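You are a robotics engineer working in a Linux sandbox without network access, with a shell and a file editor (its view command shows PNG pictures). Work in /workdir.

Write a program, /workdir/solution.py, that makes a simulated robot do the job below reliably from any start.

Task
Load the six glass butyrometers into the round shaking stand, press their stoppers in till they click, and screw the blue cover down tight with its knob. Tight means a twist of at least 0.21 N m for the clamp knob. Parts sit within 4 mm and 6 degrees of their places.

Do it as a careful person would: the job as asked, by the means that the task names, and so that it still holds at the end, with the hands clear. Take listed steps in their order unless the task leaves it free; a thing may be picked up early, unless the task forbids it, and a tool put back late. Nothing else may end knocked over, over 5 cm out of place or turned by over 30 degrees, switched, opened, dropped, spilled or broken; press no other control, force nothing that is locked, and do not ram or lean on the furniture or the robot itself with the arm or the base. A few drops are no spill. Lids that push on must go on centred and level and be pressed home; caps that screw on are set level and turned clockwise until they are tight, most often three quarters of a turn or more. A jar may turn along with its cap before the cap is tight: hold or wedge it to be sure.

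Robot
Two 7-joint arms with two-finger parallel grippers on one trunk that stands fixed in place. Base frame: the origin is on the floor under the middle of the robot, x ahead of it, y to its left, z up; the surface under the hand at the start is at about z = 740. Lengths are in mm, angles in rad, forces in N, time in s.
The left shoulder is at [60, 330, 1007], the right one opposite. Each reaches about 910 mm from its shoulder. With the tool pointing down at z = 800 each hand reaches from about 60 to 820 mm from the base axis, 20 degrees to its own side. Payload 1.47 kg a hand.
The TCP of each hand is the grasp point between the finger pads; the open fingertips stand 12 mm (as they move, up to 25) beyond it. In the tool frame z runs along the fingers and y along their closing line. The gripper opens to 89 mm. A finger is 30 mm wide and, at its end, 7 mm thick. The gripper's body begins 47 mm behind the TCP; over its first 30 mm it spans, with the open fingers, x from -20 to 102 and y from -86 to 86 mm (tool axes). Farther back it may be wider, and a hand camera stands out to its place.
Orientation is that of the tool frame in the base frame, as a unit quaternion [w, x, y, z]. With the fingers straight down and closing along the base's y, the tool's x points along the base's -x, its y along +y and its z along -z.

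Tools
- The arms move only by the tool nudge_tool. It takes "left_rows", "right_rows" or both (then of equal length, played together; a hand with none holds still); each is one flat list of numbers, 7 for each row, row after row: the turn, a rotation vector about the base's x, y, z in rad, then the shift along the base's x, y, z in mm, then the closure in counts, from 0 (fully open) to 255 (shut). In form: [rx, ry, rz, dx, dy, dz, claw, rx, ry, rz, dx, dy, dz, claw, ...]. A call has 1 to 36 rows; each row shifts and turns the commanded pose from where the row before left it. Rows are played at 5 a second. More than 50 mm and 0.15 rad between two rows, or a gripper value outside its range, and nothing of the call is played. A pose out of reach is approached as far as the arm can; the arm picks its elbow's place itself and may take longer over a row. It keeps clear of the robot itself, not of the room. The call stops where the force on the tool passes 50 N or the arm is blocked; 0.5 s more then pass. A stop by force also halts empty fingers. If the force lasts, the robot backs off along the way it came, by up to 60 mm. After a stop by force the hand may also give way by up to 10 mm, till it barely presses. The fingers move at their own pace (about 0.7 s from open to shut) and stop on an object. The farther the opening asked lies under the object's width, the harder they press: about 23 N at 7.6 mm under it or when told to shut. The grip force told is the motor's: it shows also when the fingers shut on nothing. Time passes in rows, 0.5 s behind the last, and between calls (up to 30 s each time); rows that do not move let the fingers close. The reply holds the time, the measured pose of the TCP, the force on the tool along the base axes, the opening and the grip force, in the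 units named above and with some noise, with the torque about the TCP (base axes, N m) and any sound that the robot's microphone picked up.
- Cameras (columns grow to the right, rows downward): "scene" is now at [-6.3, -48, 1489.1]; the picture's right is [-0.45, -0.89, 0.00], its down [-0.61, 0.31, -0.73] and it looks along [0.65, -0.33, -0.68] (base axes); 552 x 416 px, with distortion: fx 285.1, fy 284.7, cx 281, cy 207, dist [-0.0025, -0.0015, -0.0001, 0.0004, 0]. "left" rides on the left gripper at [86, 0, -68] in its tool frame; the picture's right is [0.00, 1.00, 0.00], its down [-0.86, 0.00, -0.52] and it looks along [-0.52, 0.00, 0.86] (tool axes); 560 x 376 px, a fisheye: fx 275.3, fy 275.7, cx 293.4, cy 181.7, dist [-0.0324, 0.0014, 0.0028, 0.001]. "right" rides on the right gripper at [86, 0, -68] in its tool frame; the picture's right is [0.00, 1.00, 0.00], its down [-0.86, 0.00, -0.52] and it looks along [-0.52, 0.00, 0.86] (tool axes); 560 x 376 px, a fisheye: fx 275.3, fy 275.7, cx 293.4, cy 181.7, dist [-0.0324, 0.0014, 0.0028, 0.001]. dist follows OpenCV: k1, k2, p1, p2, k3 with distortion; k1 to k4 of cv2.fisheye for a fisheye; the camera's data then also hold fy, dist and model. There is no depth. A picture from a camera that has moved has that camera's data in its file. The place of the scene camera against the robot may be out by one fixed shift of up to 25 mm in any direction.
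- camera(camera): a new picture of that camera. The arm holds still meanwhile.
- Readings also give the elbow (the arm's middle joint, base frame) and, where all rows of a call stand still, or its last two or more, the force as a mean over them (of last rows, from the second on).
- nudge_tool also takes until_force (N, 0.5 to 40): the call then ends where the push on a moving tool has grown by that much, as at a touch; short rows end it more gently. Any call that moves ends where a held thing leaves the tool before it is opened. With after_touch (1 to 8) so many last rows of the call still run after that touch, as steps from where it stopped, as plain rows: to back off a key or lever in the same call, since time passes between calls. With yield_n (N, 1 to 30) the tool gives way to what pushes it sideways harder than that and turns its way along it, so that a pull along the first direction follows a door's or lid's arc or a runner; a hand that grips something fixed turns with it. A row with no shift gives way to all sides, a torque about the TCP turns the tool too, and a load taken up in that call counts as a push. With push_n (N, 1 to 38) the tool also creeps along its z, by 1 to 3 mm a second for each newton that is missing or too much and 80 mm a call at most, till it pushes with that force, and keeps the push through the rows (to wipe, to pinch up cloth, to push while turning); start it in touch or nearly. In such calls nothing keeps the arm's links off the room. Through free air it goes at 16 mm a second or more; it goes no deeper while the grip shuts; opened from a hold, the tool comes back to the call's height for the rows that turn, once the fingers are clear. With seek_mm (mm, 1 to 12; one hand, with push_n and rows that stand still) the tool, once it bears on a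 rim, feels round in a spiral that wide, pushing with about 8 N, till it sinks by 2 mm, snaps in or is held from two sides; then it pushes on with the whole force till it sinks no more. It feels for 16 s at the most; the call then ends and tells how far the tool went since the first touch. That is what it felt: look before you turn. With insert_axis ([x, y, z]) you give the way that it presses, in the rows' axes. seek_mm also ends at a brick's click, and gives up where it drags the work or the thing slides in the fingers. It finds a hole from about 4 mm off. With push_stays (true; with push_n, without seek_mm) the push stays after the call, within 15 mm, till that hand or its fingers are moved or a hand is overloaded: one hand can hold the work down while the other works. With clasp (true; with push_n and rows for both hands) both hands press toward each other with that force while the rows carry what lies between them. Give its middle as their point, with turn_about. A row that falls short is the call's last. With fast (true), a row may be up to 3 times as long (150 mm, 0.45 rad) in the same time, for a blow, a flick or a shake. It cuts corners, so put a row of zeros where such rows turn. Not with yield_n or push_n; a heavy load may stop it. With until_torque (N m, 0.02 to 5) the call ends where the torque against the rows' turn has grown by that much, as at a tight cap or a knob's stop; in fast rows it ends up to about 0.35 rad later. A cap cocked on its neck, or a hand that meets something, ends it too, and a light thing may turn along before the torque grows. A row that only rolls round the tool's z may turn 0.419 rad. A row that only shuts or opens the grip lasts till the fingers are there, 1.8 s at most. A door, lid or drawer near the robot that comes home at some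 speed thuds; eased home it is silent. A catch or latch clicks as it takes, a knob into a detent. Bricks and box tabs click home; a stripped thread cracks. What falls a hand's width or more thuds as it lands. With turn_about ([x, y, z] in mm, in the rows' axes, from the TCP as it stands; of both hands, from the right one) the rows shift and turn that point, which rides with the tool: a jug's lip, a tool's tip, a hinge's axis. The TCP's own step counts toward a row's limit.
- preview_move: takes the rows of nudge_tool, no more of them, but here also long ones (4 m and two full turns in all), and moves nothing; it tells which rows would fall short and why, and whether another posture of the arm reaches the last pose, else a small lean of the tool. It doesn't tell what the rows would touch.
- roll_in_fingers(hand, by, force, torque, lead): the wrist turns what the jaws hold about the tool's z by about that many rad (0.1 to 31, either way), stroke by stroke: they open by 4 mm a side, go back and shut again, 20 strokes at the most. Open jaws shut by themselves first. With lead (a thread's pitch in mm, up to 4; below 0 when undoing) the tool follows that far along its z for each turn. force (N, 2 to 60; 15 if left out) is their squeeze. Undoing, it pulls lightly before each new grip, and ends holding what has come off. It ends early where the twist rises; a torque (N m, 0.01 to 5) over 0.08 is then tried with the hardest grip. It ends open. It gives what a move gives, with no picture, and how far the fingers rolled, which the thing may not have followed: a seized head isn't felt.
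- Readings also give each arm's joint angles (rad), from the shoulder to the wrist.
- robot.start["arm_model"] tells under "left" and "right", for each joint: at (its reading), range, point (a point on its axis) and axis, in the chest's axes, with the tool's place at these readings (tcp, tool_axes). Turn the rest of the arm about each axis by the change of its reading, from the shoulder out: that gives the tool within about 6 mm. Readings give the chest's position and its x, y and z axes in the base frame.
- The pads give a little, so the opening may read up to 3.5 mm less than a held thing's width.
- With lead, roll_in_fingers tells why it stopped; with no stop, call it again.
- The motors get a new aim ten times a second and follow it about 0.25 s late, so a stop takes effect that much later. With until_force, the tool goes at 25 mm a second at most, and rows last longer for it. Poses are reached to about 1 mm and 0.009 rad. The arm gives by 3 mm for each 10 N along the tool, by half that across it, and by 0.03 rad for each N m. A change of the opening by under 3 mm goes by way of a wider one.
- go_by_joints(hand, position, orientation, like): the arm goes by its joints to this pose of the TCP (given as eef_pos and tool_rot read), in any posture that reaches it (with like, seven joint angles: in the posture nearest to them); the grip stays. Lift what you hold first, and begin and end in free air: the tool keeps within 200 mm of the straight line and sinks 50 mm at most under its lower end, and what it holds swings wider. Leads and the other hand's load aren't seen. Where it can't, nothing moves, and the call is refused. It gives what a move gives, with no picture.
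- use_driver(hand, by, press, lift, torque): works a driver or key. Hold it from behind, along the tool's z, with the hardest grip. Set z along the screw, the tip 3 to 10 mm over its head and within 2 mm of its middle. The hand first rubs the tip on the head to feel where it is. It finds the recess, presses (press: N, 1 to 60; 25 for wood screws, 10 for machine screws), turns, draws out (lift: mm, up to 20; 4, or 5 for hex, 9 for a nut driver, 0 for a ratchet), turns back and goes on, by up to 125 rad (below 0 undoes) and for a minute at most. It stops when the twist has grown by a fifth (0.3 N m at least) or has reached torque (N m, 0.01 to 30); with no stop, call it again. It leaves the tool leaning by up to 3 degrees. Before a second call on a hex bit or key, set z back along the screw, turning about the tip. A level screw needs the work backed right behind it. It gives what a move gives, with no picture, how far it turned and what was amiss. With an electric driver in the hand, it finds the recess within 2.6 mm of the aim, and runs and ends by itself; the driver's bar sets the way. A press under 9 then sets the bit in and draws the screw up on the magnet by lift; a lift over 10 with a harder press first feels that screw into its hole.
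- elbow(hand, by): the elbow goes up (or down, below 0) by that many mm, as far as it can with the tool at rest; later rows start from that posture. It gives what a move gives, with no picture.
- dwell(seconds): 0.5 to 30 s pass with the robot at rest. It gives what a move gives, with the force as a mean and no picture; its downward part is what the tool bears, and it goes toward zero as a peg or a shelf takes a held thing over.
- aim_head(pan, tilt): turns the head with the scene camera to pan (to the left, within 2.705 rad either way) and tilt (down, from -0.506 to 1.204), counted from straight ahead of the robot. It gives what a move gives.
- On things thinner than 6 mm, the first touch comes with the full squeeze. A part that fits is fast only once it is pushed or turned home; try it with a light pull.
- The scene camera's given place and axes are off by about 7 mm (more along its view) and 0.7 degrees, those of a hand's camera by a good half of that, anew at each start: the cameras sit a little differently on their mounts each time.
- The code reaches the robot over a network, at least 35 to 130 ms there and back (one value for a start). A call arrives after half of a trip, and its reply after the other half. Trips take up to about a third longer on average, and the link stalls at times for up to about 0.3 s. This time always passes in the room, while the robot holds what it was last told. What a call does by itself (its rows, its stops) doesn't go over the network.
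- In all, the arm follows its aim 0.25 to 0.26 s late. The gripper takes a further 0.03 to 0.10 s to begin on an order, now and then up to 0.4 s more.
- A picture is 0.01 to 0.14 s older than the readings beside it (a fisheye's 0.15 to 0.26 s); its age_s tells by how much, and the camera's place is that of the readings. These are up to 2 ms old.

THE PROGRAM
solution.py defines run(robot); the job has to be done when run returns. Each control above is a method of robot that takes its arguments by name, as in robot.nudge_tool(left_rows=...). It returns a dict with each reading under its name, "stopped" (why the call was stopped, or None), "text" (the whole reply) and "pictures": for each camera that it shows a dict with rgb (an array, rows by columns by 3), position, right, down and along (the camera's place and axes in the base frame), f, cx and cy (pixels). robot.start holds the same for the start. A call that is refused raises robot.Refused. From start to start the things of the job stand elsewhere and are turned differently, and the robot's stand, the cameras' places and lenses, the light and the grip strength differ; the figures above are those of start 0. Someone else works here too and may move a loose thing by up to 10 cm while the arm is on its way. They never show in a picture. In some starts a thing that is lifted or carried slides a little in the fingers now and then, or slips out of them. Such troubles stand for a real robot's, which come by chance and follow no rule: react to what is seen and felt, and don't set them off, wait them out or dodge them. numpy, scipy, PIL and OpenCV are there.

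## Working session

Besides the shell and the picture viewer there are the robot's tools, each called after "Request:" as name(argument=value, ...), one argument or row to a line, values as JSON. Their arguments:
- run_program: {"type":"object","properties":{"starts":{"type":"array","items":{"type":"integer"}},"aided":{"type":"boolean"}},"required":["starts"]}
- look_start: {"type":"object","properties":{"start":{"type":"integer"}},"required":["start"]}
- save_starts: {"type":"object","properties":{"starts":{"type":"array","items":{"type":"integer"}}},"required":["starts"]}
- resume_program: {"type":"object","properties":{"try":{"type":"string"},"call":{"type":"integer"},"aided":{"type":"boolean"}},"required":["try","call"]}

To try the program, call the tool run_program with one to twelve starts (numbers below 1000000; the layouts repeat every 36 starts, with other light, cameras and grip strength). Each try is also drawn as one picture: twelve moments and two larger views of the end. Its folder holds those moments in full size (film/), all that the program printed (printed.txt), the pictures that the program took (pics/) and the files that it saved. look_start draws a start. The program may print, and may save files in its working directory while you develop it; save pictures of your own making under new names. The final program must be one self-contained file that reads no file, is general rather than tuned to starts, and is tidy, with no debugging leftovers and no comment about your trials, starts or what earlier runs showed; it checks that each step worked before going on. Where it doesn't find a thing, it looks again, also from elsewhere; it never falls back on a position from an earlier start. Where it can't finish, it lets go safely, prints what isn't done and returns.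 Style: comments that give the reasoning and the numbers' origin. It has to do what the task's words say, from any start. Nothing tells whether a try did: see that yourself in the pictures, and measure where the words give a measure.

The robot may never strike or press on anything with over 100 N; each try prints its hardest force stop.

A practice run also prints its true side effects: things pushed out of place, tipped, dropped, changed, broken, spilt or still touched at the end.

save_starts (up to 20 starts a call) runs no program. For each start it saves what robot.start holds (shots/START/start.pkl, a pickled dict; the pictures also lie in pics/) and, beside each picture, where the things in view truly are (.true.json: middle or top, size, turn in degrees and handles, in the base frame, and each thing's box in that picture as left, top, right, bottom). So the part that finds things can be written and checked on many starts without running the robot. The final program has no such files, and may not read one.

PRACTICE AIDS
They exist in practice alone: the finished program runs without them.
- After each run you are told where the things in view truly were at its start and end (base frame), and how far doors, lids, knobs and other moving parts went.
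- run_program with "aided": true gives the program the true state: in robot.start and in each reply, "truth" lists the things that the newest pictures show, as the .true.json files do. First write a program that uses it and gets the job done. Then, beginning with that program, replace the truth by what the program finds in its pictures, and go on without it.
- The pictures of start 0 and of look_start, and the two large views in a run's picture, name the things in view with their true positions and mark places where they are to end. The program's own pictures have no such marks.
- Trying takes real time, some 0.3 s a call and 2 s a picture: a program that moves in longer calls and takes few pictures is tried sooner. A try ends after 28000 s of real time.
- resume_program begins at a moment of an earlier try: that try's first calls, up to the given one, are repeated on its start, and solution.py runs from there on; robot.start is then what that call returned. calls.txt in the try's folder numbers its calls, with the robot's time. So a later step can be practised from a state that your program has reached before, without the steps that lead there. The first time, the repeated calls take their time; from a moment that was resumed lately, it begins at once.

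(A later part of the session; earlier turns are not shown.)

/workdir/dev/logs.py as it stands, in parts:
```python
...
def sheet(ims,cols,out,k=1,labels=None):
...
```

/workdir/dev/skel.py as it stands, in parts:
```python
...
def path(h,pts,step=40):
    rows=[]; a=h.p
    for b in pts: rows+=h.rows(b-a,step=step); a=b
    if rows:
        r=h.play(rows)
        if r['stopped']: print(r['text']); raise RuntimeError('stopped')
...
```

Request:
run_program(
  starts=[108,109,110,111,112,113,114,115,116,117,118,119],
  aided=false,
)

```text
start 108: the program ran to its end; ended at 815 s after 450 calls; force stops 0; side effects: none; picture: runs/035_start108/film.png
truly, at the start (base frame, mm): shaking stand middle [655.0, -402.0, 865.0], turned -162.0 degrees; butyrometer middle [502.0, -446.0, 841.0], turned -135.0 degrees; butyrometer middle [442.0, -506.0, 841.0], turned -135.0 degrees; butyrometer middle [555.0, -499.0, 841.0], turned -135.0 degrees; butyrometer middle [495.0, -559.0, 841.0], turned -135.0 degrees; butyrometer middle [608.0, -552.0, 841.0], turned -135.0 degrees; butyrometer middle [548.0, -612.0, 841.0], turned -135.0 degrees; stand cover middle [850.0, -271.0, 755.0], turned -125.0 degrees; rubber stopper middle [646.0, -172.0, 759.0], turned -135.0 degrees; rubber stopper middle [688.0, -130.0, 759.0], turned -135.0 degrees; rubber stopper middle [682.0, -209.0, 759.0], turned -135.0 degrees; rubber stopper middle [725.0, -166.0, 759.0], turned -135.0 degrees; rubber stopper middle [719.0, -246.0, 759.0], turned -135.0 degrees; rubber stopper middle [762.0, -203.0, 759.0], turned -135.0 degrees; clamp knob middle [778.0, -122.0, 751.0], turned -125.0 degrees
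truly, at the end (base frame, mm): shaking stand middle [655.0, -401.0, 865.0], turned -162.0 degrees; butyrometer middle [605.0, -418.0, 841.0], turned -154.0 degrees; butyrometer middle [705.0, -386.0, 841.0], turned -115.0 degrees; butyrometer middle [618.0, -367.0, 841.0], turned -106.0 degrees; butyrometer middle [667.0, -351.0, 841.0], turned -166.0 degrees; butyrometer middle [644.0, -452.0, 841.0], turned -95.0 degrees; stand cover middle [656.0, -401.0, 960.0], turned -103.0 degrees; rubber stopper middle [645.0, -452.0, 937.0], turned -96.0 degrees; rubber stopper middle [605.0, -418.0, 937.0], turned -155.0 degrees; rubber stopper middle [693.0, -437.0, 937.0], turned 175.0 degrees; rubber stopper middle [618.0, -367.0, 937.0], turned -126.0 degrees; rubber stopper middle [705.0, -386.0, 937.0], turned -135.0 degrees; rubber stopper middle [667.0, -351.0, 937.0], turned -179.0 degrees; clamp knob middle [655.0, -401.0, 987.0], turned -128.0 degrees
Done: six butyrometers loaded and stoppered, the cover on and its knob tight.

start 109: the program ran to its end; ended at 950 s after 603 calls; force stops 0; side effects: none; picture: runs/035_start109/film.png
truly, at the start (base frame, mm): shaking stand middle [664.0, -401.0, 865.0], turned -121.0 degrees; butyrometer middle [502.0, -445.0, 841.0], turned -135.0 degrees; butyrometer middle [442.0, -506.0, 841.0], turned -135.0 degrees; butyrometer middle [555.0, -499.0, 841.0], turned -135.0 degrees; butyrometer middle [495.0, -559.0, 841.0], turned -135.0 degrees; butyrometer middle [608.0, -552.0, 841.0], turned -135.0 degrees; butyrometer middle [548.0, -612.0, 841.0], turned -135.0 degrees; stand cover middle [838.0, -294.0, 755.0], turned -146.0 degrees; rubber stopper middle [646.0, -172.0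, 759.0], turned -135.0 degrees; rubber stopper middle [688.0, -129.0, 759.0], turned -135.0 degrees; rubber stopper middle [682.0, -209.0, 759.0], turned -135.0 degrees; rubber stopper middle [725.0, -166.0, 759.0], turned -135.0 degrees; rubber stopper middle [719.0, -245.0, 759.0], turned -135.0 degrees; rubber stopper middle [762.0, -203.0, 759.0], turned -135.0 degrees; clamp knob middle [818.0, -116.0, 751.0], turned -129.0 degrees
truly, at the end (base frame, mm): shaking stand middle [665.0, -402.0, 865.0], turned -121.0 degrees; butyrometer middle [639.0, -356.0, 841.0], turned -125.0 degrees; butyrometer middle [638.0, -446.0, 841.0], turned -114.0 degrees; butyrometer middle [691.0, -358.0, 841.0], turned -74.0 degrees; butyrometer middle [690.0, -447.0, 841.0], turned -175.0 degrees; butyrometer middle [717.0, -403.0, 841.0], turned -125.0 degrees; butyrometer middle [612.0, -401.0, 841.0], turned -175.0 degrees; stand cover middle [665.0, -402.0, 960.0], turned -122.0 degrees; rubber stopper middle [638.0, -446.0, 937.0], turned -115.0 degrees; rubber stopper middle [612.0, -401.0, 937.0], turned -175.0 degrees; rubber stopper middle [690.0, -447.0, 937.0], turned 175.0 degrees; rubber stopper middle [639.0, -356.0, 937.0], turned -135.0 degrees; rubber stopper middle [717.0, -403.0, 937.0], turned -145.0 degrees; rubber stopper middle [691.0, -358.0, 937.0], turned -175.0 degrees; clamp knob middle [665.0, -402.0, 987.0], turned -101.0 degrees
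Trouble: the butyrometer doesn't go down into the stand
Done: six butyrometers loaded and stoppered, the cover on and its knob tight.

start 110: the program ran to its end; ended at 809 s after 469 calls; force stops 0; side effects: none; picture: runs/035_start110/film.png
truly, at the start (base frame, mm): shaking stand middle [662.0, -412.0, 865.0], turned -162.0 degrees; butyrometer middle [502.0, -446.0, 841.0], turned -135.0 degrees; butyrometer middle [442.0, -506.0, 841.0], turned -135.0 degrees; butyrometer middle [555.0, -499.0, 841.0], turned -135.0 degrees; butyrometer middle [495.0, -559.0, 841.0], turned -135.0 degrees; butyrometer middle [608.0, -552.0, 841.0], turned -135.0 degrees; butyrometer middle [548.0, -612.0, 841.0], turned -135.0 degrees; stand cover middle [891.0, -294.0, 755.0], turned -132.0 degrees; rubber stopper middle [646.0, -172.0, 759.0], turned -135.0 degrees; rubber stopper middle [688.0, -130.0, 759.0], turned -135.0 degrees; rubber stopper middle [682.0, -209.0, 759.0], turned -135.0 degrees; rubber stopper middle [725.0, -166.0, 759.0], turned -135.0 degrees; rubber stopper middle [719.0, -246.0, 759.0], turned -135.0 degrees; rubber stopper middle [762.0, -203.0, 759.0], turned -135.0 degrees; clamp knob middle [772.0, -104.0, 751.0], turned -114.0 degrees
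truly, at the end (base frame, mm): shaking stand middle [662.0, -411.0, 865.0], turned -162.0 degrees; butyrometer middle [700.0, -446.0, 841.0], turned -151.0 degrees; butyrometer middle [613.0, -428.0, 841.0], turned -155.0 degrees; butyrometer middle [712.0, -396.0, 841.0], turned -116.0 degrees; butyrometer middle [623.0, -376.0, 841.0], turned -105.0 degrees; butyrometer middle [673.0, -361.0, 841.0], turned -165.0 degrees; butyrometer middle [651.0, -463.0, 841.0], turned -96.0 degrees; stand cover middle [662.0, -411.0, 960.0], turned -102.0 degrees; rubber stopper middle [651.0, -463.0, 937.0], turned -95.0 degrees; rubber stopper middle [613.0, -428.0, 937.0], turned -156.0 degrees; rubber stopper middle [700.0, -446.0, 937.0], turned -176.0 degrees; rubber stopper middle [623.0, -376.0, 937.0], turned -125.0 degrees; rubber stopper middle [712.0, -396.0, 937.0], turned -135.0 degrees; rubber stopper middle [673.0, -361.0, 937.0], turned -175.0 degrees; clamp knob middle [662.0, -411.0, 987.0], turned -99.0 degrees
Done: six butyrometers loaded and stoppered, the cover on and its knob tight.

start 111: the program ran to its end; ended at 867 s after 503 calls; force stops 0; side effects: none; picture: runs/035_start111/film.png
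truly, at the start (base frame, mm): shaking stand middle [675.0, -410.0, 865.0], turned -128.0 degrees; butyrometer middle [502.0, -446.0, 841.0], turned -135.0 degrees; butyrometer middle [442.0, -506.0, 841.0], turned -135.0 degrees; butyrometer middle [555.0, -499.0, 841.0], turned -135.0 degrees; butyrometer middle [495.0, -559.0, 841.0], turned -135.0 degrees; butyrometer middle [608.0, -552.0, 841.0], turned -135.0 degrees; butyrometer middle [548.0, -612.0, 841.0], turned -135.0 degrees; stand cover middle [856.0, -282.0, 755.0], turned -158.0 degrees; rubber stopper middle [646.0, -172.0, 759.0], turned -135.0 degrees; rubber stopper middle [688.0, -130.0, 759.0], turned -135.0 degrees; rubber stopper middle [682.0, -209.0, 759.0], turned -135.0 degrees; rubber stopper middle [725.0, -166.0, 759.0], turned -135.0 degrees; rubber stopper middle [719.0, -246.0, 759.0], turned -135.0 degrees; rubber stopper middle [762.0, -203.0, 759.0], turned -135.0 degrees; clamp knob middle [820.0, -113.0, 751.0], turned -148.0 degrees
truly, at the end (base frame, mm): shaking stand middle [675.0, -410.0, 865.0], turned -128.0 degrees; butyrometer middle [655.0, -362.0, 841.0], turned -125.0 degrees; butyrometer middle [642.0, -451.0, 841.0], turned -124.0 degrees; butyrometer middle [707.0, -369.0, 841.0], turned -85.0 degrees; butyrometer middle [623.0, -402.0, 841.0], turned -64.0 degrees; stand cover middle [675.0, -410.0, 960.0], turned -128.0 degrees; rubber stopper middle [655.0, -362.0, 937.0], turned -145.0 degrees; rubber stopper middle [623.0, -402.0, 937.0], turned 174.0 degrees; rubber stopper middle [707.0, -369.0, 937.0], turned 175.0 degrees; rubber stopper middle [642.0, -451.0, 937.0], turned -106.0 degrees; rubber stopper middle [727.0, -417.0, 937.0], turned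 -146.0 degrees; rubber stopper middle [695.0, -458.0, 937.0], turned -145.0 degrees; clamp knob middle [675.0, -410.0, 987.0], turned -126.0 degrees
Done: six butyrometers loaded and stoppered, the cover on and its knob tight.

start 112: the program ran to its end; ended at 846 s after 510 calls; force stops 0; side effects: none; picture: runs/035_start112/film.png
truly, at the start (base frame, mm): shaking stand middle [663.0, -368.0, 865.0], turned -120.0 degrees; butyrometer middle [502.0, -446.0, 841.0], turned -135.0 degrees; butyrometer middle [442.0, -506.0, 841.0], turned -135.0 degrees; butyrometer middle [555.0, -499.0, 841.0], turned -135.0 degrees; butyrometer middle [495.0, -559.0, 841.0], turned -135.0 degrees; butyrometer middle [608.0, -552.0, 841.0], turned -135.0 degrees; butyrometer middle [548.0, -612.0, 841.0], turned -135.0 degrees; stand cover middle [883.0, -273.0, 755.0], turned -129.0 degrees; rubber stopper middle [646.0, -172.0, 759.0], turned -135.0 degrees; rubber stopper middle [688.0, -130.0, 759.0], turned -135.0 degrees; rubber stopper middle [682.0, -209.0, 759.0], turned -135.0 degrees; rubber stopper middle [725.0, -166.0, 759.0], turned -135.0 degrees; rubber stopper middle [719.0, -246.0, 759.0], turned -135.0 degrees; rubber stopper middle [762.0, -203.0, 759.0], turned -135.0 degrees; clamp knob middle [758.0, -71.0, 751.0], turned -165.0 degrees
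truly, at the end (base frame, mm): shaking stand middle [663.0, -368.0, 865.0], turned -120.0 degrees; butyrometer middle [611.0, -369.0, 841.0], turned -174.0 degrees; butyrometer middle [689.0, -323.0, 841.0], turned -75.0 degrees; butyrometer middle [637.0, -323.0, 841.0], turned -125.0 degrees; butyrometer middle [638.0, -413.0, 841.0], turned -114.0 degrees; stand cover middle [663.0, -368.0, 960.0], turned -119.0 degrees; rubber stopper middle [638.0, -413.0, 937.0], turned -115.0 degrees; rubber stopper middle [611.0, -369.0, 937.0], turned -176.0 degrees; rubber stopper middle [689.0, -412.0, 937.0], turned 165.0 degrees; rubber stopper middle [637.0, -323.0, 937.0], turned -135.0 degrees; rubber stopper middle [715.0, -368.0, 937.0], turned -85.0 degrees; rubber stopper middle [689.0, -323.0, 937.0], turned -175.0 degrees; clamp knob middle [663.0, -368.0, 987.0], turned -155.0 degrees
Done: six butyrometers loaded and stoppered, the cover on and its knob tight.

start 113: the program ran to its end; ended at 873 s after 531 calls; force stops 0; side effects: none; picture: runs/035_start113/film.png
truly, at the start (base frame, mm): shaking stand middle [682.0, -418.0, 865.0], turned -157.0 degrees; butyrometer middle [502.0, -446.0, 841.0], turned -135.0 degrees; butyrometer middle [442.0, -506.0, 841.0], turned -135.0 degrees; butyrometer middle [555.0, -499.0, 841.0], turned -135.0 degrees; butyrometer middle [495.0, -559.0, 841.0], turned -135.0 degrees; butyrometer middle [608.0, -552.0, 841.0], turned -135.0 degrees; butyrometer middle [548.0, -612.0, 841.0], turned -135.0 degrees; stand cover middle [823.0, -291.0, 755.0], turned -138.0 degrees; rubber stopper middle [646.0, -172.0, 759.0], turned -135.0 degrees; rubber stopper middle [688.0, -130.0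, 759.0], turned -135.0 degrees; rubber stopper middle [682.0, -209.0, 759.0], turned -135.0 degrees; rubber stopper middle [725.0, -166.0, 759.0], turned -135.0 degrees; rubber stopper middle [719.0, -246.0, 759.0], turned -135.0 degrees; rubber stopper middle [762.0, -203.0, 759.0], turned -135.0 degrees; clamp knob middle [903.0, -175.0, 751.0], turned -163.0 degrees
truly, at the end (base frame, mm): shaking stand middle [681.0, -418.0, 865.0], turned -157.0 degrees; butyrometer middle [723.0, -450.0, 841.0], turned -54.0 degrees; butyrometer middle [633.0, -439.0, 841.0], turned -156.0 degrees; butyrometer middle [730.0, -398.0, 841.0], turned 175.0 degrees; butyrometer middle [640.0, -386.0, 841.0], turned -95.0 degrees; butyrometer middle [687.0, -366.0, 841.0], turned -154.0 degrees; butyrometer middle [675.0, -470.0, 841.0], turned -84.0 degrees; stand cover middle [681.0, -417.0, 960.0], turned -97.0 degrees; rubber stopper middle [687.0, -366.0, 937.0], turned -155.0 degrees; rubber stopper middle [640.0, -386.0, 937.0], turned -126.0 degrees; rubber stopper middle [730.0, -398.0, 937.0], turned -135.0 degrees; rubber stopper middle [633.0, -438.0, 937.0], turned -125.0 degrees; rubber stopper middle [723.0, -450.0, 937.0], turned -125.0 degrees; rubber stopper middle [675.0, -470.0, 937.0], turned -86.0 degrees; clamp knob middle [681.0, -418.0, 987.0], turned -169.0 degrees
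Done: six butyrometers loaded and stoppered, the cover on and its knob tight.

start 114: the program ran to its end; ended at 809 s after 475 calls; force stops 0; side effects: none; picture: runs/035_start114/film.png
truly, at the start (base frame, mm): shaking stand middle [670.0, -383.0, 865.0], turned -142.0 degrees; butyrometer middle [502.0, -446.0, 841.0], turned -135.0 degrees; butyrometer middle [442.0, -506.0, 841.0], turned -135.0 degrees; butyrometer middle [555.0, -499.0, 841.0], turned -135.0 degrees; butyrometer middle [495.0, -559.0, 841.0], turned -135.0 degrees; butyrometer middle [608.0, -552.0, 841.0], turned -135.0 degrees; butyrometer middle [548.0, -612.0, 841.0], turned -135.0 degrees; stand cover middle [846.0, -298.0, 755.0], turned -128.0 degrees; rubber stopper middle [646.0, -172.0, 759.0], turned -135.0 degrees; rubber stopper middle [688.0, -130.0, 759.0], turned -135.0 degrees; rubber stopper middle [682.0, -209.0, 759.0], turned -135.0 degrees; rubber stopper middle [725.0, -166.0, 759.0], turned -135.0 degrees; rubber stopper middle [719.0, -246.0, 759.0], turned -135.0 degrees; rubber stopper middle [762.0, -203.0, 759.0], turned -135.0 degrees; clamp knob middle [770.0, -98.0, 751.0], turned -139.0 degrees
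truly, at the end (base frame, mm): shaking stand middle [670.0, -383.0, 865.0], turned -142.0 degrees; butyrometer middle [662.0, -331.0, 841.0], turned -145.0 degrees; butyrometer middle [628.0, -415.0, 841.0], turned -134.0 degrees; butyrometer middle [711.0, -351.0, 841.0], turned -95.0 degrees; butyrometer middle [622.0, -364.0, 841.0], turned -85.0 degrees; butyrometer middle [719.0, -403.0, 841.0], turned -135.0 degrees; butyrometer middle [677.0, -434.0, 841.0], turned -74.0 degrees; stand cover middle [670.0, -383.0, 960.0], turned -81.0 degrees; rubber stopper middle [662.0, -331.0, 937.0], turned -157.0 degrees; rubber stopper middle [622.0, -364.0, 937.0], turned -87.0 degrees; rubber stopper middle [711.0, -351.0, 937.0], turned -65.0 degrees; rubber stopper middle [628.0, -415.0, 937.0], turned -135.0 degrees; rubber stopper middle [719.0, -403.0, 937.0], turned -100.0 degrees; rubber stopper middle [677.0, -434.0, 937.0], turned -86.0 degrees; clamp knob middle [670.0, -383.0, 987.0], turned -124.0 degrees
Done: six butyrometers loaded and stoppered, the cover on and its knob tight.

start 115: the program ran to its end; ended at 865 s after 488 calls; force stops 0; side effects: none; picture: runs/035_start115/film.png
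truly, at the start (base frame, mm): shaking stand middle [661.0, -418.0, 865.0], turned -109.0 degrees; butyrometer middle [502.0, -446.0, 841.0], turned -135.0 degrees; butyrometer middle [442.0, -506.0, 841.0], turned -135.0 degrees; butyrometer middle [555.0, -499.0, 841.0], turned -135.0 degrees; butyrometer middle [495.0, -559.0, 841.0], turned -135.0 degrees; butyrometer middle [608.0, -552.0, 841.0], turned -135.0 degrees; butyrometer middle [548.0, -612.0, 841.0], turned -135.0 degrees; stand cover middle [900.0, -317.0, 755.0], turned -133.0 degrees; rubber stopper middle [646.0, -172.0, 759.0], turned -135.0 degrees; rubber stopper middle [688.0, -130.0, 759.0], turned -135.0 degrees; rubber stopper middle [682.0, -209.0, 759.0], turned -135.0 degrees; rubber stopper middle [725.0, -166.0, 759.0], turned -135.0 degrees; rubber stopper middle [719.0, -246.0, 759.0], turned -135.0 degrees; rubber stopper middle [762.0, -203.0, 759.0], turned -135.0 degrees; clamp knob middle [756.0, -100.0, 751.0], turned -169.0 degrees
truly, at the end (base frame, mm): shaking stand middle [661.0, -418.0, 865.0], turned -109.0 degrees; butyrometer middle [695.0, -457.0, 841.0], turned -165.0 degrees; butyrometer middle [610.0, -428.0, 841.0], turned -164.0 degrees; butyrometer middle [711.0, -408.0, 841.0], turned -115.0 degrees; butyrometer middle [626.0, -378.0, 841.0], turned -118.0 degrees; butyrometer middle [678.0, -369.0, 841.0], turned -165.0 degrees; butyrometer middle [644.0, -467.0, 841.0], turned -95.0 degrees; stand cover middle [661.0, -417.0, 960.0], turned -109.0 degrees; rubber stopper middle [644.0, -467.0, 937.0], turned -105.0 degrees; rubber stopper middle [610.0, -428.0, 937.0], turned -166.0 degrees; rubber stopper middle [695.0, -457.0, 937.0], turned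 -175.0 degrees; rubber stopper middle [626.0, -378.0, 937.0], turned -125.0 degrees; rubber stopper middle [711.0, -408.0, 937.0], turned -135.0 degrees; rubber stopper middle [678.0, -369.0, 937.0], turned -165.0 degrees; clamp knob middle [661.0, -418.0, 987.0], turned -148.0 degrees
Done: six butyrometers loaded and stoppered, the cover on and its knob tight.

start 116: the program ran to its end; ended at 1014 s after 598 calls; force stops 0; side effects: none; picture: runs/035_start116/film.png
truly, at the start (base frame, mm): shaking stand middle [681.0, -445.0, 865.0], turned -133.0 degrees; butyrometer middle [502.0, -446.0, 841.0], turned -135.0 degrees; butyrometer middle [442.0, -506.0, 841.0], turned -135.0 degrees; butyrometer middle [555.0, -499.0, 841.0], turned -135.0 degrees; butyrometer middle [495.0, -559.0, 841.0], turned -135.0 degrees; butyrometer middle [608.0, -552.0, 841.0], turned -135.0 degrees; butyrometer middle [548.0, -612.0, 841.0], turned -135.0 degrees; stand cover middle [866.0, -253.0, 755.0], turned -138.0 degrees; rubber stopper middle [646.0, -172.0, 759.0], turned -135.0 degrees; rubber stopper middle [688.0, -130.0, 759.0], turned -135.0 degrees; rubber stopper middle [682.0, -209.0, 759.0], turned -135.0 degrees; rubber stopper middle [725.0, -166.0, 759.0], turned -135.0 degrees; rubber stopper middle [719.0, -246.0, 759.0], turned -135.0 degrees; rubber stopper middle [762.0, -203.0, 759.0], turned -135.0 degrees; clamp knob middle [731.0, -71.0, 751.0], turned -139.0 degrees
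truly, at the end (base frame, mm): shaking stand middle [681.0, -445.0, 865.0], turned -133.0 degrees; butyrometer middle [666.0, -395.0, 841.0], turned -134.0 degrees; butyrometer middle [646.0, -484.0, 841.0], turned -123.0 degrees; butyrometer middle [732.0, -456.0, 841.0], turned -124.0 degrees; butyrometer middle [630.0, -433.0, 841.0], turned -76.0 degrees; butyrometer middle [716.0, -407.0, 841.0], turned -175.0 degrees; butyrometer middle [697.0, -494.0, 841.0], turned -84.0 degrees; stand cover middle [681.0, -445.0, 960.0], turned -132.0 degrees; rubber stopper middle [666.0, -395.0, 937.0], turned -135.0 degrees; rubber stopper middle [630.0, -433.0, 937.0], turned -156.0 degrees; rubber stopper middle [716.0, -407.0, 937.0], turned -105.0 degrees; rubber stopper middle [646.0, -484.0, 937.0], turned -130.0 degrees; rubber stopper middle [697.0, -494.0, 937.0], turned -145.0 degrees; clamp knob middle [681.0, -445.0, 987.0], turned -122.0 degrees
Trouble: the cover doesn't go over the stud
Done: six butyrometers loaded and stoppered, the cover on and its knob tight.

start 117: the program ran to its end; ended at 841 s after 519 calls; force stops 0; side effects: none; picture: runs/035_start117/film.png
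truly, at the start (base frame, mm): shaking stand middle [691.0, -426.0, 865.0], turned -147.0 degrees; butyrometer middle [502.0, -446.0, 841.0], turned -135.0 degrees; butyrometer middle [442.0, -506.0, 841.0], turned -135.0 degrees; butyrometer middle [555.0, -499.0, 841.0], turned -135.0 degrees; butyrometer middle [495.0, -559.0, 841.0], turned -135.0 degrees; butyrometer middle [608.0, -552.0, 841.0], turned -135.0 degrees; butyrometer middle [548.0, -612.0, 841.0], turned -135.0 degrees; stand cover middle [867.0, -249.0, 755.0], turned -138.0 degrees; rubber stopper middle [646.0, -172.0, 759.0], turned -135.0 degrees; rubber stopper middle [688.0, -130.0, 759.0], turned -135.0 degrees; rubber stopper middle [682.0, -209.0, 759.0], turned -135.0 degrees; rubber stopper middle [725.0, -166.0, 759.0], turned -135.0 degrees; rubber stopper middle [719.0, -246.0, 759.0], turned -135.0 degrees; rubber stopper middle [762.0, -203.0, 759.0], turned -135.0 degrees; clamp knob middle [720.0, -91.0, 751.0], turned -136.0 degrees
truly, at the end (base frame, mm): shaking stand middle [691.0, -426.0, 865.0], turned -147.0 degrees; butyrometer middle [689.0, -374.0, 841.0], turned -145.0 degrees; butyrometer middle [647.0, -455.0, 841.0], turned -145.0 degrees; butyrometer middle [738.0, -449.0, 841.0], turned -145.0 degrees; butyrometer middle [694.0, -479.0, 841.0], turned -84.0 degrees; butyrometer middle [735.0, -397.0, 841.0], turned 174.0 degrees; butyrometer middle [644.0, -402.0, 841.0], turned -84.0 degrees; stand cover middle [691.0, -426.0, 960.0], turned -146.0 degrees; rubber stopper middle [689.0, -374.0, 937.0], turned -145.0 degrees; rubber stopper middle [644.0, -402.0, 937.0], turned 175.0 degrees; rubber stopper middle [735.0, -397.0, 937.0], turned -125.0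 degrees; rubber stopper middle [647.0, -455.0, 937.0], turned -135.0 degrees; rubber stopper middle [738.0, -449.0, 937.0], turned -135.0 degrees; rubber stopper middle [694.0, -479.0, 937.0], turned -86.0 degrees; clamp knob middle [691.0, -426.0, 987.0], turned -158.0 degrees
Trouble: the butyrometer is not in the fingers
Done: six butyrometers loaded and stoppered, the cover on and its knob tight.

start 118: the program ran to its end; ended at 878 s after 503 calls; force stops 0; side effects: none; picture: runs/035_start118/film.png
truly, at the start (base frame, mm): shaking stand middle [650.0, -379.0, 865.0], turned -145.0 degrees; butyrometer middle [502.0, -446.0, 841.0], turned -135.0 degrees; butyrometer middle [442.0, -506.0, 841.0], turned -135.0 degrees; butyrometer middle [555.0, -499.0, 841.0], turned -135.0 degrees; butyrometer middle [495.0, -559.0, 841.0], turned -135.0 degrees; butyrometer middle [608.0, -552.0, 841.0], turned -135.0 degrees; butyrometer middle [548.0, -612.0, 841.0], turned -135.0 degrees; stand cover middle [861.0, -286.0, 755.0], turned -135.0 degrees; rubber stopper middle [646.0, -172.0, 759.0], turned -135.0 degrees; rubber stopper middle [688.0, -130.0, 759.0], turned -135.0 degrees; rubber stopper middle [682.0, -209.0, 759.0], turned -135.0 degrees; rubber stopper middle [725.0, -166.0, 759.0], turned -135.0 degrees; rubber stopper middle [719.0, -246.0, 759.0], turned -135.0 degrees; rubber stopper middle [762.0, -203.0, 759.0], turned -135.0 degrees; clamp knob middle [798.0, -83.0, 751.0], turned -106.0 degrees
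truly, at the end (base frame, mm): shaking stand middle [650.0, -379.0, 865.0], turned -145.0 degrees; butyrometer middle [645.0, -326.0, 841.0], turned -144.0 degrees; butyrometer middle [654.0, -431.0, 841.0], turned -74.0 degrees; butyrometer middle [692.0, -348.0, 841.0], turned -108.0 degrees; butyrometer middle [602.0, -357.0, 841.0], turned -84.0 degrees; butyrometer middle [697.0, -400.0, 841.0], turned -146.0 degrees; butyrometer middle [607.0, -409.0, 841.0], turned -134.0 degrees; stand cover middle [650.0, -378.0, 960.0], turned -85.0 degrees; rubber stopper middle [654.0, -431.0, 937.0], turned -56.0 degrees; rubber stopper middle [602.0, -357.0, 937.0], turned -116.0 degrees; rubber stopper middle [692.0, -348.0, 937.0], turned -55.0 degrees; rubber stopper middle [607.0, -409.0, 937.0], turned -115.0 degrees; rubber stopper middle [697.0, -400.0, 937.0], turned -96.0 degrees; rubber stopper middle [645.0, -326.0, 937.0], turned -165.0 degrees; clamp knob middle [650.0, -379.0, 987.0], turned -87.0 degrees
Done: six butyrometers loaded and stoppered, the cover on and its knob tight.

start 119: the program ran to its end; ended at 831 s after 461 calls; force stops 0; side effects: none; picture: runs/035_start119/film.png
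truly, at the start (base frame, mm): shaking stand middle [635.0, -390.0, 865.0], turned -124.0 degrees; butyrometer middle [502.0, -446.0, 841.0], turned -135.0 degrees; butyrometer middle [442.0, -506.0, 841.0], turned -135.0 degrees; butyrometer middle [555.0, -499.0, 841.0], turned -135.0 degrees; butyrometer middle [495.0, -559.0, 841.0], turned -135.0 degrees; butyrometer middle [608.0, -552.0, 841.0], turned -135.0 degrees; butyrometer middle [548.0, -612.0, 841.0], turned -135.0 degrees; stand cover middle [803.0, -306.0, 755.0], turned -134.0 degrees; rubber stopper middle [646.0, -172.0, 759.0], turned -135.0 degrees; rubber stopper middle [688.0, -130.0, 759.0], turned -135.0 degrees; rubber stopper middle [682.0, -209.0, 759.0], turned -135.0 degrees; rubber stopper middle [725.0, -166.0, 759.0], turned -135.0 degrees; rubber stopper middle [719.0, -246.0, 759.0], turned -135.0 degrees; rubber stopper middle [762.0, -203.0, 759.0], turned -135.0 degrees; clamp knob middle [813.0, -143.0, 751.0], turned -130.0 degrees
truly, at the end (base frame, mm): shaking stand middle [635.0, -390.0, 865.0], turned -124.0 degrees; butyrometer middle [687.0, -394.0, 841.0], turned -135.0 degrees; butyrometer middle [583.0, -386.0, 841.0], turned -65.0 degrees; butyrometer middle [664.0, -347.0, 841.0], turned -85.0 degrees; butyrometer middle [657.0, -438.0, 841.0], turned 175.0 degrees; butyrometer middle [612.0, -343.0, 841.0], turned -125.0 degrees; butyrometer middle [605.0, -433.0, 841.0], turned -125.0 degrees; stand cover middle [635.0, -390.0, 960.0], turned -124.0 degrees; rubber stopper middle [664.0, -347.0, 937.0], turned 175.0 degrees; rubber stopper middle [583.0, -386.0, 937.0], turned -145.0 degrees; rubber stopper middle [657.0, -438.0, 937.0], turned 165.0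 degrees; rubber stopper middle [612.0, -343.0, 937.0], turned -145.0 degrees; rubber stopper middle [687.0, -394.0, 937.0], turned -145.0 degrees; rubber stopper middle [605.0, -433.0, 937.0], turned -95.0 degrees; clamp knob middle [635.0, -390.0, 987.0], turned -100.0 degrees
Done: six butyrometers loaded and stoppered, the cover on and its knob tight.
```

```bash
cd /workdir; cmp solution.py dev/main.py && echo same; ls runs | tail -14; ls runs/035_start116 runs/035_start116/film; ls runs/035_start116/pics | wc -l; cat runs/035_start116/printed.txt; sed -n 1,5p runs/035_start116/calls.txt
```

```text
same
034_start50
034_start58
035_start108
035_start109
035_start110
035_start111
035_start112
035_start113
035_start114
035_start115
035_start116
035_start117
035_start118
035_start119
runs/035_start116:
calls.txt
film
film.png
pics
printed.txt
solution.py

runs/035_start116/film:
00_0s.png
01_34s.png
02_77s.png
03_115s.png
04_163s.png
05_229s.png
06_322s.png
07_444s.png
08_611s.png
09_726s.png
10_853s.png
11_1014s.png
126
Trouble: the cover doesn't go over the stud
Done: six butyrometers loaded and stoppered, the cover on and its knob tight.
1 2.8 s nudge_tool
2 5.9 s nudge_tool
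3 8.1 s nudge_tool
4 9.0 s nudge_tool
5 12.2 s nudge_tool
```

View /workdir/runs/035_start116/film.png

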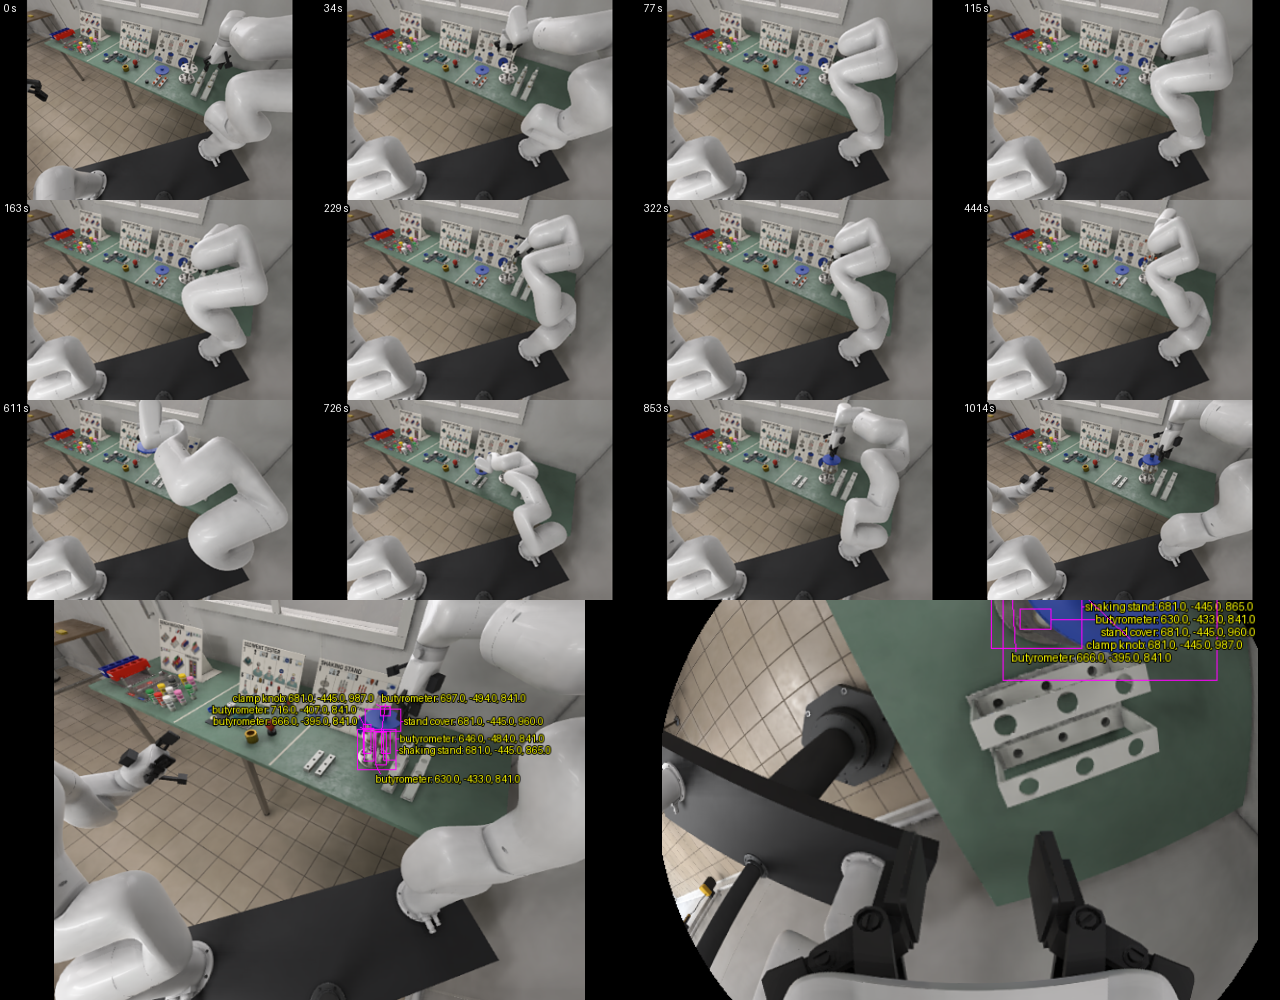

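View /workdir/runs/035_start111/film.png

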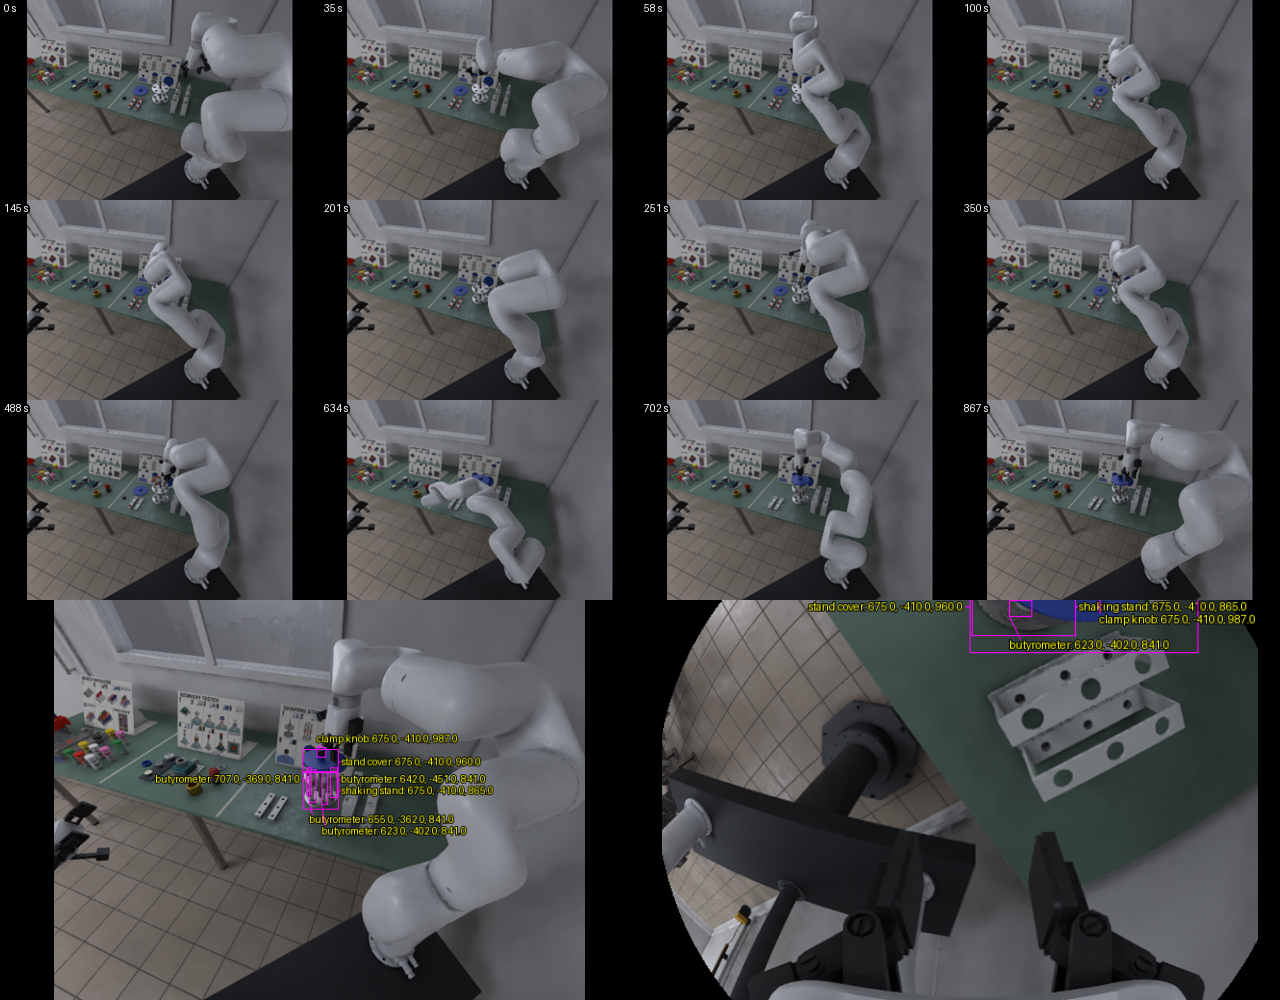

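```bash
cd /workdir; ls runs/035_start116/pics | tr '\n' ' '; echo; cat runs/035_start116/pics/$(ls runs/035_start116/pics | grep json | sed -n 20p) | head -c 900; echo; cat dev/logs.py | head -40; for s in 109 116 117; do echo == $s; grep -v "nudge_tool$\|dwell$" runs/035_start$s/calls.txt | tr '\n' ';' | head -c 3500; echo; done
```

```text
000_left.json 000_left.png 000_right.json 000_right.png 000_scene.json 000_scene.png 019_right.json 019_right.png 023_right.json 023_right.png 028_right.json 028_right.png 033_right.json 033_right.png 039_right.json 039_right.png 044_right.json 044_right.png 051_right.json 051_right.png 054_right.json 054_right.png 058_right.json 058_right.png 066_right.json 066_right.png 075_right.json 075_right.png 081_right.json 081_right.png 103_right.json 103_right.png 115_right.json 115_right.png 121_right.json 121_right.png 141_right.json 141_right.png 150_right.json 150_right.png 154_right.json 154_right.png 173_right.json 173_right.png 185_right.json 185_right.png 190_right.json 190_right.png 210_right.json 210_right.png 220_right.json 220_right.png 224_right.json 224_right.png 244_right.json 244_right.png 253_right.json 253_right.png 259_right.json 259_right.png 279_right.json 279_right.png 290_right.json 290_right.png 305_right.json 305_right.png 315_right.json 315_right.png 330_right.json 330_right.png 344_right.json 344_right.png 364_right.json 364_right.png 377_right.json 377_right.png 392_right.json 392_right.png 406_right.json 406_right.png 427_right.json 427_right.png 441_right.json 441_right.png 456_right.json 456_right.png 462_right.json 462_right.png 467_right.json 467_right.png 482_right.json 482_right.png 485_left.json 485_left.png 492_right.json 492_right.png 522_right.json 522_right.png 526_right.json 526_right.png 530_right.json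 530_right.png 537_right.json 537_right.png 543_right.json 543_right.png 550_right.json 550_right.png 567_right.json 567_right.png 570_left.json 570_left.png 579_right.json 579_right.png 586_right.json 586_right.png 591_right.json 591_right.png 599_right.json 599_right.png 624_right.json 624_right.png 638_right.json 638_right.png 652_right.json 652_right.png 
{"position": [568.1, -469.2, 1161.9], "right": [-0.3459, -0.9383, 0.0043], "down": [-0.8756, 0.3244, 0.3581], "along": [-0.3374, 0.1202, -0.9337], "f": 275.3, "cx": 293.4, "cy": 181.7, "fy": 275.7, "dist": [-0.0324, 0.0014, 0.0028, 0.001], "model": "fisheye", "age_s": 0.165}
import pickle,cv2,numpy as np,glob
def load(run):
    L=pickle.load(open(f'/workdir/runs/{run}/log.pkl','rb'))
    for e in L:
        if e['pic']['rgb'].ndim<3: e['pic']['rgb']=cv2.imdecode(e['pic']['rgb'],1)
    return L
RUNS=['013_start1','013_start2','013_start3','016_start7','016_start14','016_start15','016_start20']
def sheet(ims,cols,out,k=1,labels=None):
    ims=[cv2.resize(np.ascontiguousarray(i),None,fx=k,fy=k,interpolation=cv2.INTER_CUBIC if k>1 else cv2.INTER_AREA) for i in ims]
    H=max(i.shape[0] for i in ims); W=max(i.shape[1] for i in ims); S=np.zeros(((len(ims)+cols-1)//cols*H,cols*W,3),np.uint8)
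    for i,im in enumerate(ims):
        if im.ndim==2: im=np.dstack([im]*3)
        im=np.ascontiguousarray(im[:,:,::-1])
        if labels: cv2.putText(im,str(labels[i]),(3,12),0,.42,(0,255,255),1)
        S[i//cols*H:i//cols*H+im.shape[0],i%cols*W:i%cols*W+im.shape[1]]=im
    cv2.imwrite('/workdir/v/'+out,S)
== 109
16 22.4 s camera;20 26.2 s camera;24 29.5 s camera;28 35.3 s camera;33 40.4 s camera;37 44.0 s camera;43 49.8 s camera;47 54.3 s camera;50 58.2 s camera;55 71.8 s camera;63 80.0 s camera;68 85.0 s camera;90 121.0 s go_by_joints;97 127.3 s camera;101 130.4 s camera;105 133.5 s camera;112 144.7 s camera;120 152.9 s camera;128 161.2 s camera;142 183.8 s camera;151 192.6 s camera;156 197.3 s camera;170 220.7 s camera;179 229.7 s camera;185 234.7 s camera;202 259.6 s camera;211 268.3 s camera;217 274.0 s camera;242 306.7 s camera;249 314.1 s camera;255 319.5 s camera;269 342.9 s camera;279 352.7 s camera;286 358.9 s camera;305 391.8 s camera;315 403.8 s camera;333 429.8 s camera;348 444.8 s camera;369 475.0 s camera;380 488.1 s camera;394 511.3 s camera;405 525.3 s camera;424 552.8 s camera;435 564.5 s camera;454 592.2 s camera;467 605.5 s camera;485 623.5 s camera;492 629.6 s camera;498 644.3 s camera;512 660.3 s camera;515 663.0 s camera;523 670.4 s camera;532 683.8 s camera;536 687.4 s camera;545 704.5 s camera;570 751.6 s camera;583 764.4 s camera;593 854.4 s roll_in_fingers;594 914.9 s roll_in_fingers;595 939.0 s roll_in_fingers;600 946.6 s camera;
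== 116
15 23.6 s camera;19 27.1 s camera;23 30.7 s camera;27 37.3 s camera;32 42.3 s camera;36 46.4 s camera;42 53.4 s camera;45 56.9 s camera;48 60.3 s camera;54 77.0 s camera;62 86.1 s camera;67 91.6 s camera;85 120.3 s camera;95 131.1 s camera;100 137.2 s camera;117 165.1 s camera;125 174.1 s camera;129 178.4 s camera;146 204.0 s camera;157 215.7 s camera;161 220.0 s camera;179 247.6 s camera;188 257.3 s camera;192 262.1 s camera;210 290.0 s camera;219 300.0 s camera;224 305.6 s camera;242 340.0 s camera;253 354.2 s camera;266 380.0 s camera;276 392.0 s camera;290 416.7 s camera;303 431.5 s camera;322 460.3 s camera;334 473.7 s camera;348 497.9 s camera;362 515.3 s camera;382 544.9 s camera;395 559.6 s camera;410 577.0 s camera;415 582.4 s camera;420 597.7 s camera;434 613.8 s camera;437 616.8 s camera;444 624.8 s camera;466 667.8 s go_by_joints;473 674.7 s camera;477 678.1 s camera;481 681.7 s camera;487 691.2 s camera;493 697.1 s camera;500 714.1 s camera;516 734.3 s camera;519 738.0 s camera;528 749.1 s camera;535 762.0 s camera;539 766.4 s camera;547 783.5 s camera;571 833.3 s camera;585 848.9 s camera;589 918.1 s roll_in_fingers;590 978.9 s roll_in_fingers;591 1003.0 s roll_in_fingers;596 1010.5 s camera;
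== 117
19 24.9 s camera;25 29.4 s camera;29 32.9 s camera;33 37.9 s camera;38 42.6 s camera;42 46.1 s camera;48 52.1 s camera;52 56.0 s camera;55 59.2 s camera;60 76.5 s camera;68 87.6 s go_by_joints;76 94.7 s camera;81 98.3 s camera;85 102.2 s camera;92 113.4 s camera;107 127.1 s camera;113 135.0 s camera;129 159.3 s camera;136 167.0 s camera;141 171.8 s camera;155 195.2 s camera;163 204.3 s camera;169 209.5 s camera;184 232.6 s camera;194 242.3 s camera;200 247.8 s camera;216 272.0 s camera;225 281.2 s camera;231 286.7 s camera;247 311.0 s camera;255 319.3 s camera;262 325.8 s camera;278 357.1 s camera;288 369.6 s camera;301 392.6 s camera;314 407.6 s camera;331 434.6 s camera;341 446.9 s camera;358 474.7 s camera;369 486.1 s camera;384 511.4 s camera;395 524.1 s camera;410 550.9 s camera;421 563.0 s camera;437 579.4 s camera;443 585.4 s camera;449 600.9 s camera;459 613.4 s camera;462 616.2 s camera;472 627.7 s camera;481 641.0 s camera;485 644.6 s camera;494 663.5 s camera;507 678.8 s camera;510 746.0 s roll_in_fingers;511 807.0 s roll_in_fingers;512 831.2 s roll_in_fingers;517 838.0 s camera;
```

```bash
cd /workdir/dev; cat > f1.py <<'EOF'
import sys,glob,cv2,numpy as np,os
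from logs import sheet
pre=sys.argv[1]; ims=[];lab=[]
for run in sorted(glob.glob(f'/workdir/runs/{pre}_*')):
    P=sorted(p for p in glob.glob(run+'/pics/*.png') if not os.path.basename(p).startswith('000'))
    k=[i for i,p in enumerate(P) if 'left' in p][-1]
    p=P[k-3]   # second look at the stoppered stand
    ims.append(cv2.imread(p)[20:280,130:460,::-1]); lab.append(run.split('_')[-1]+' '+os.path.basename(p))
sheet(ims,4,'f1.png',1.1,lab)
EOF
python f1.py 035
python - <<'EOF'
import cv2
from logs import sheet
R='/workdir/runs/035_start116/pics/'
n=['462_right','467_right','482_right','485_left','492_right','522_right','567_right','570_left','579_right']
sheet([cv2.imread(R+x+'.png')[:,:,::-1] for x in n],3,'f2.png',0.9,n)
EOF
ls /workdir/runs/035_start109/pics | grep png | sed -n 10,22p | tr '\n' ' '; ls /workdir/runs/035_start117/pics | grep png | sed -n 10,22p | tr '\n' ' '
```

```text
052_right.png 056_right.png 060_right.png 066_right.png 076_right.png 082_right.png 117_right.png 122_right.png 126_right.png 134_right.png 143_right.png 152_right.png 168_right.png 057_right.png 062_right.png 065_right.png 071_right.png 091_right.png 096_right.png 101_right.png 110_right.png 127_right.png 134_right.png 153_right.png 161_right.png 166_right.png 
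```

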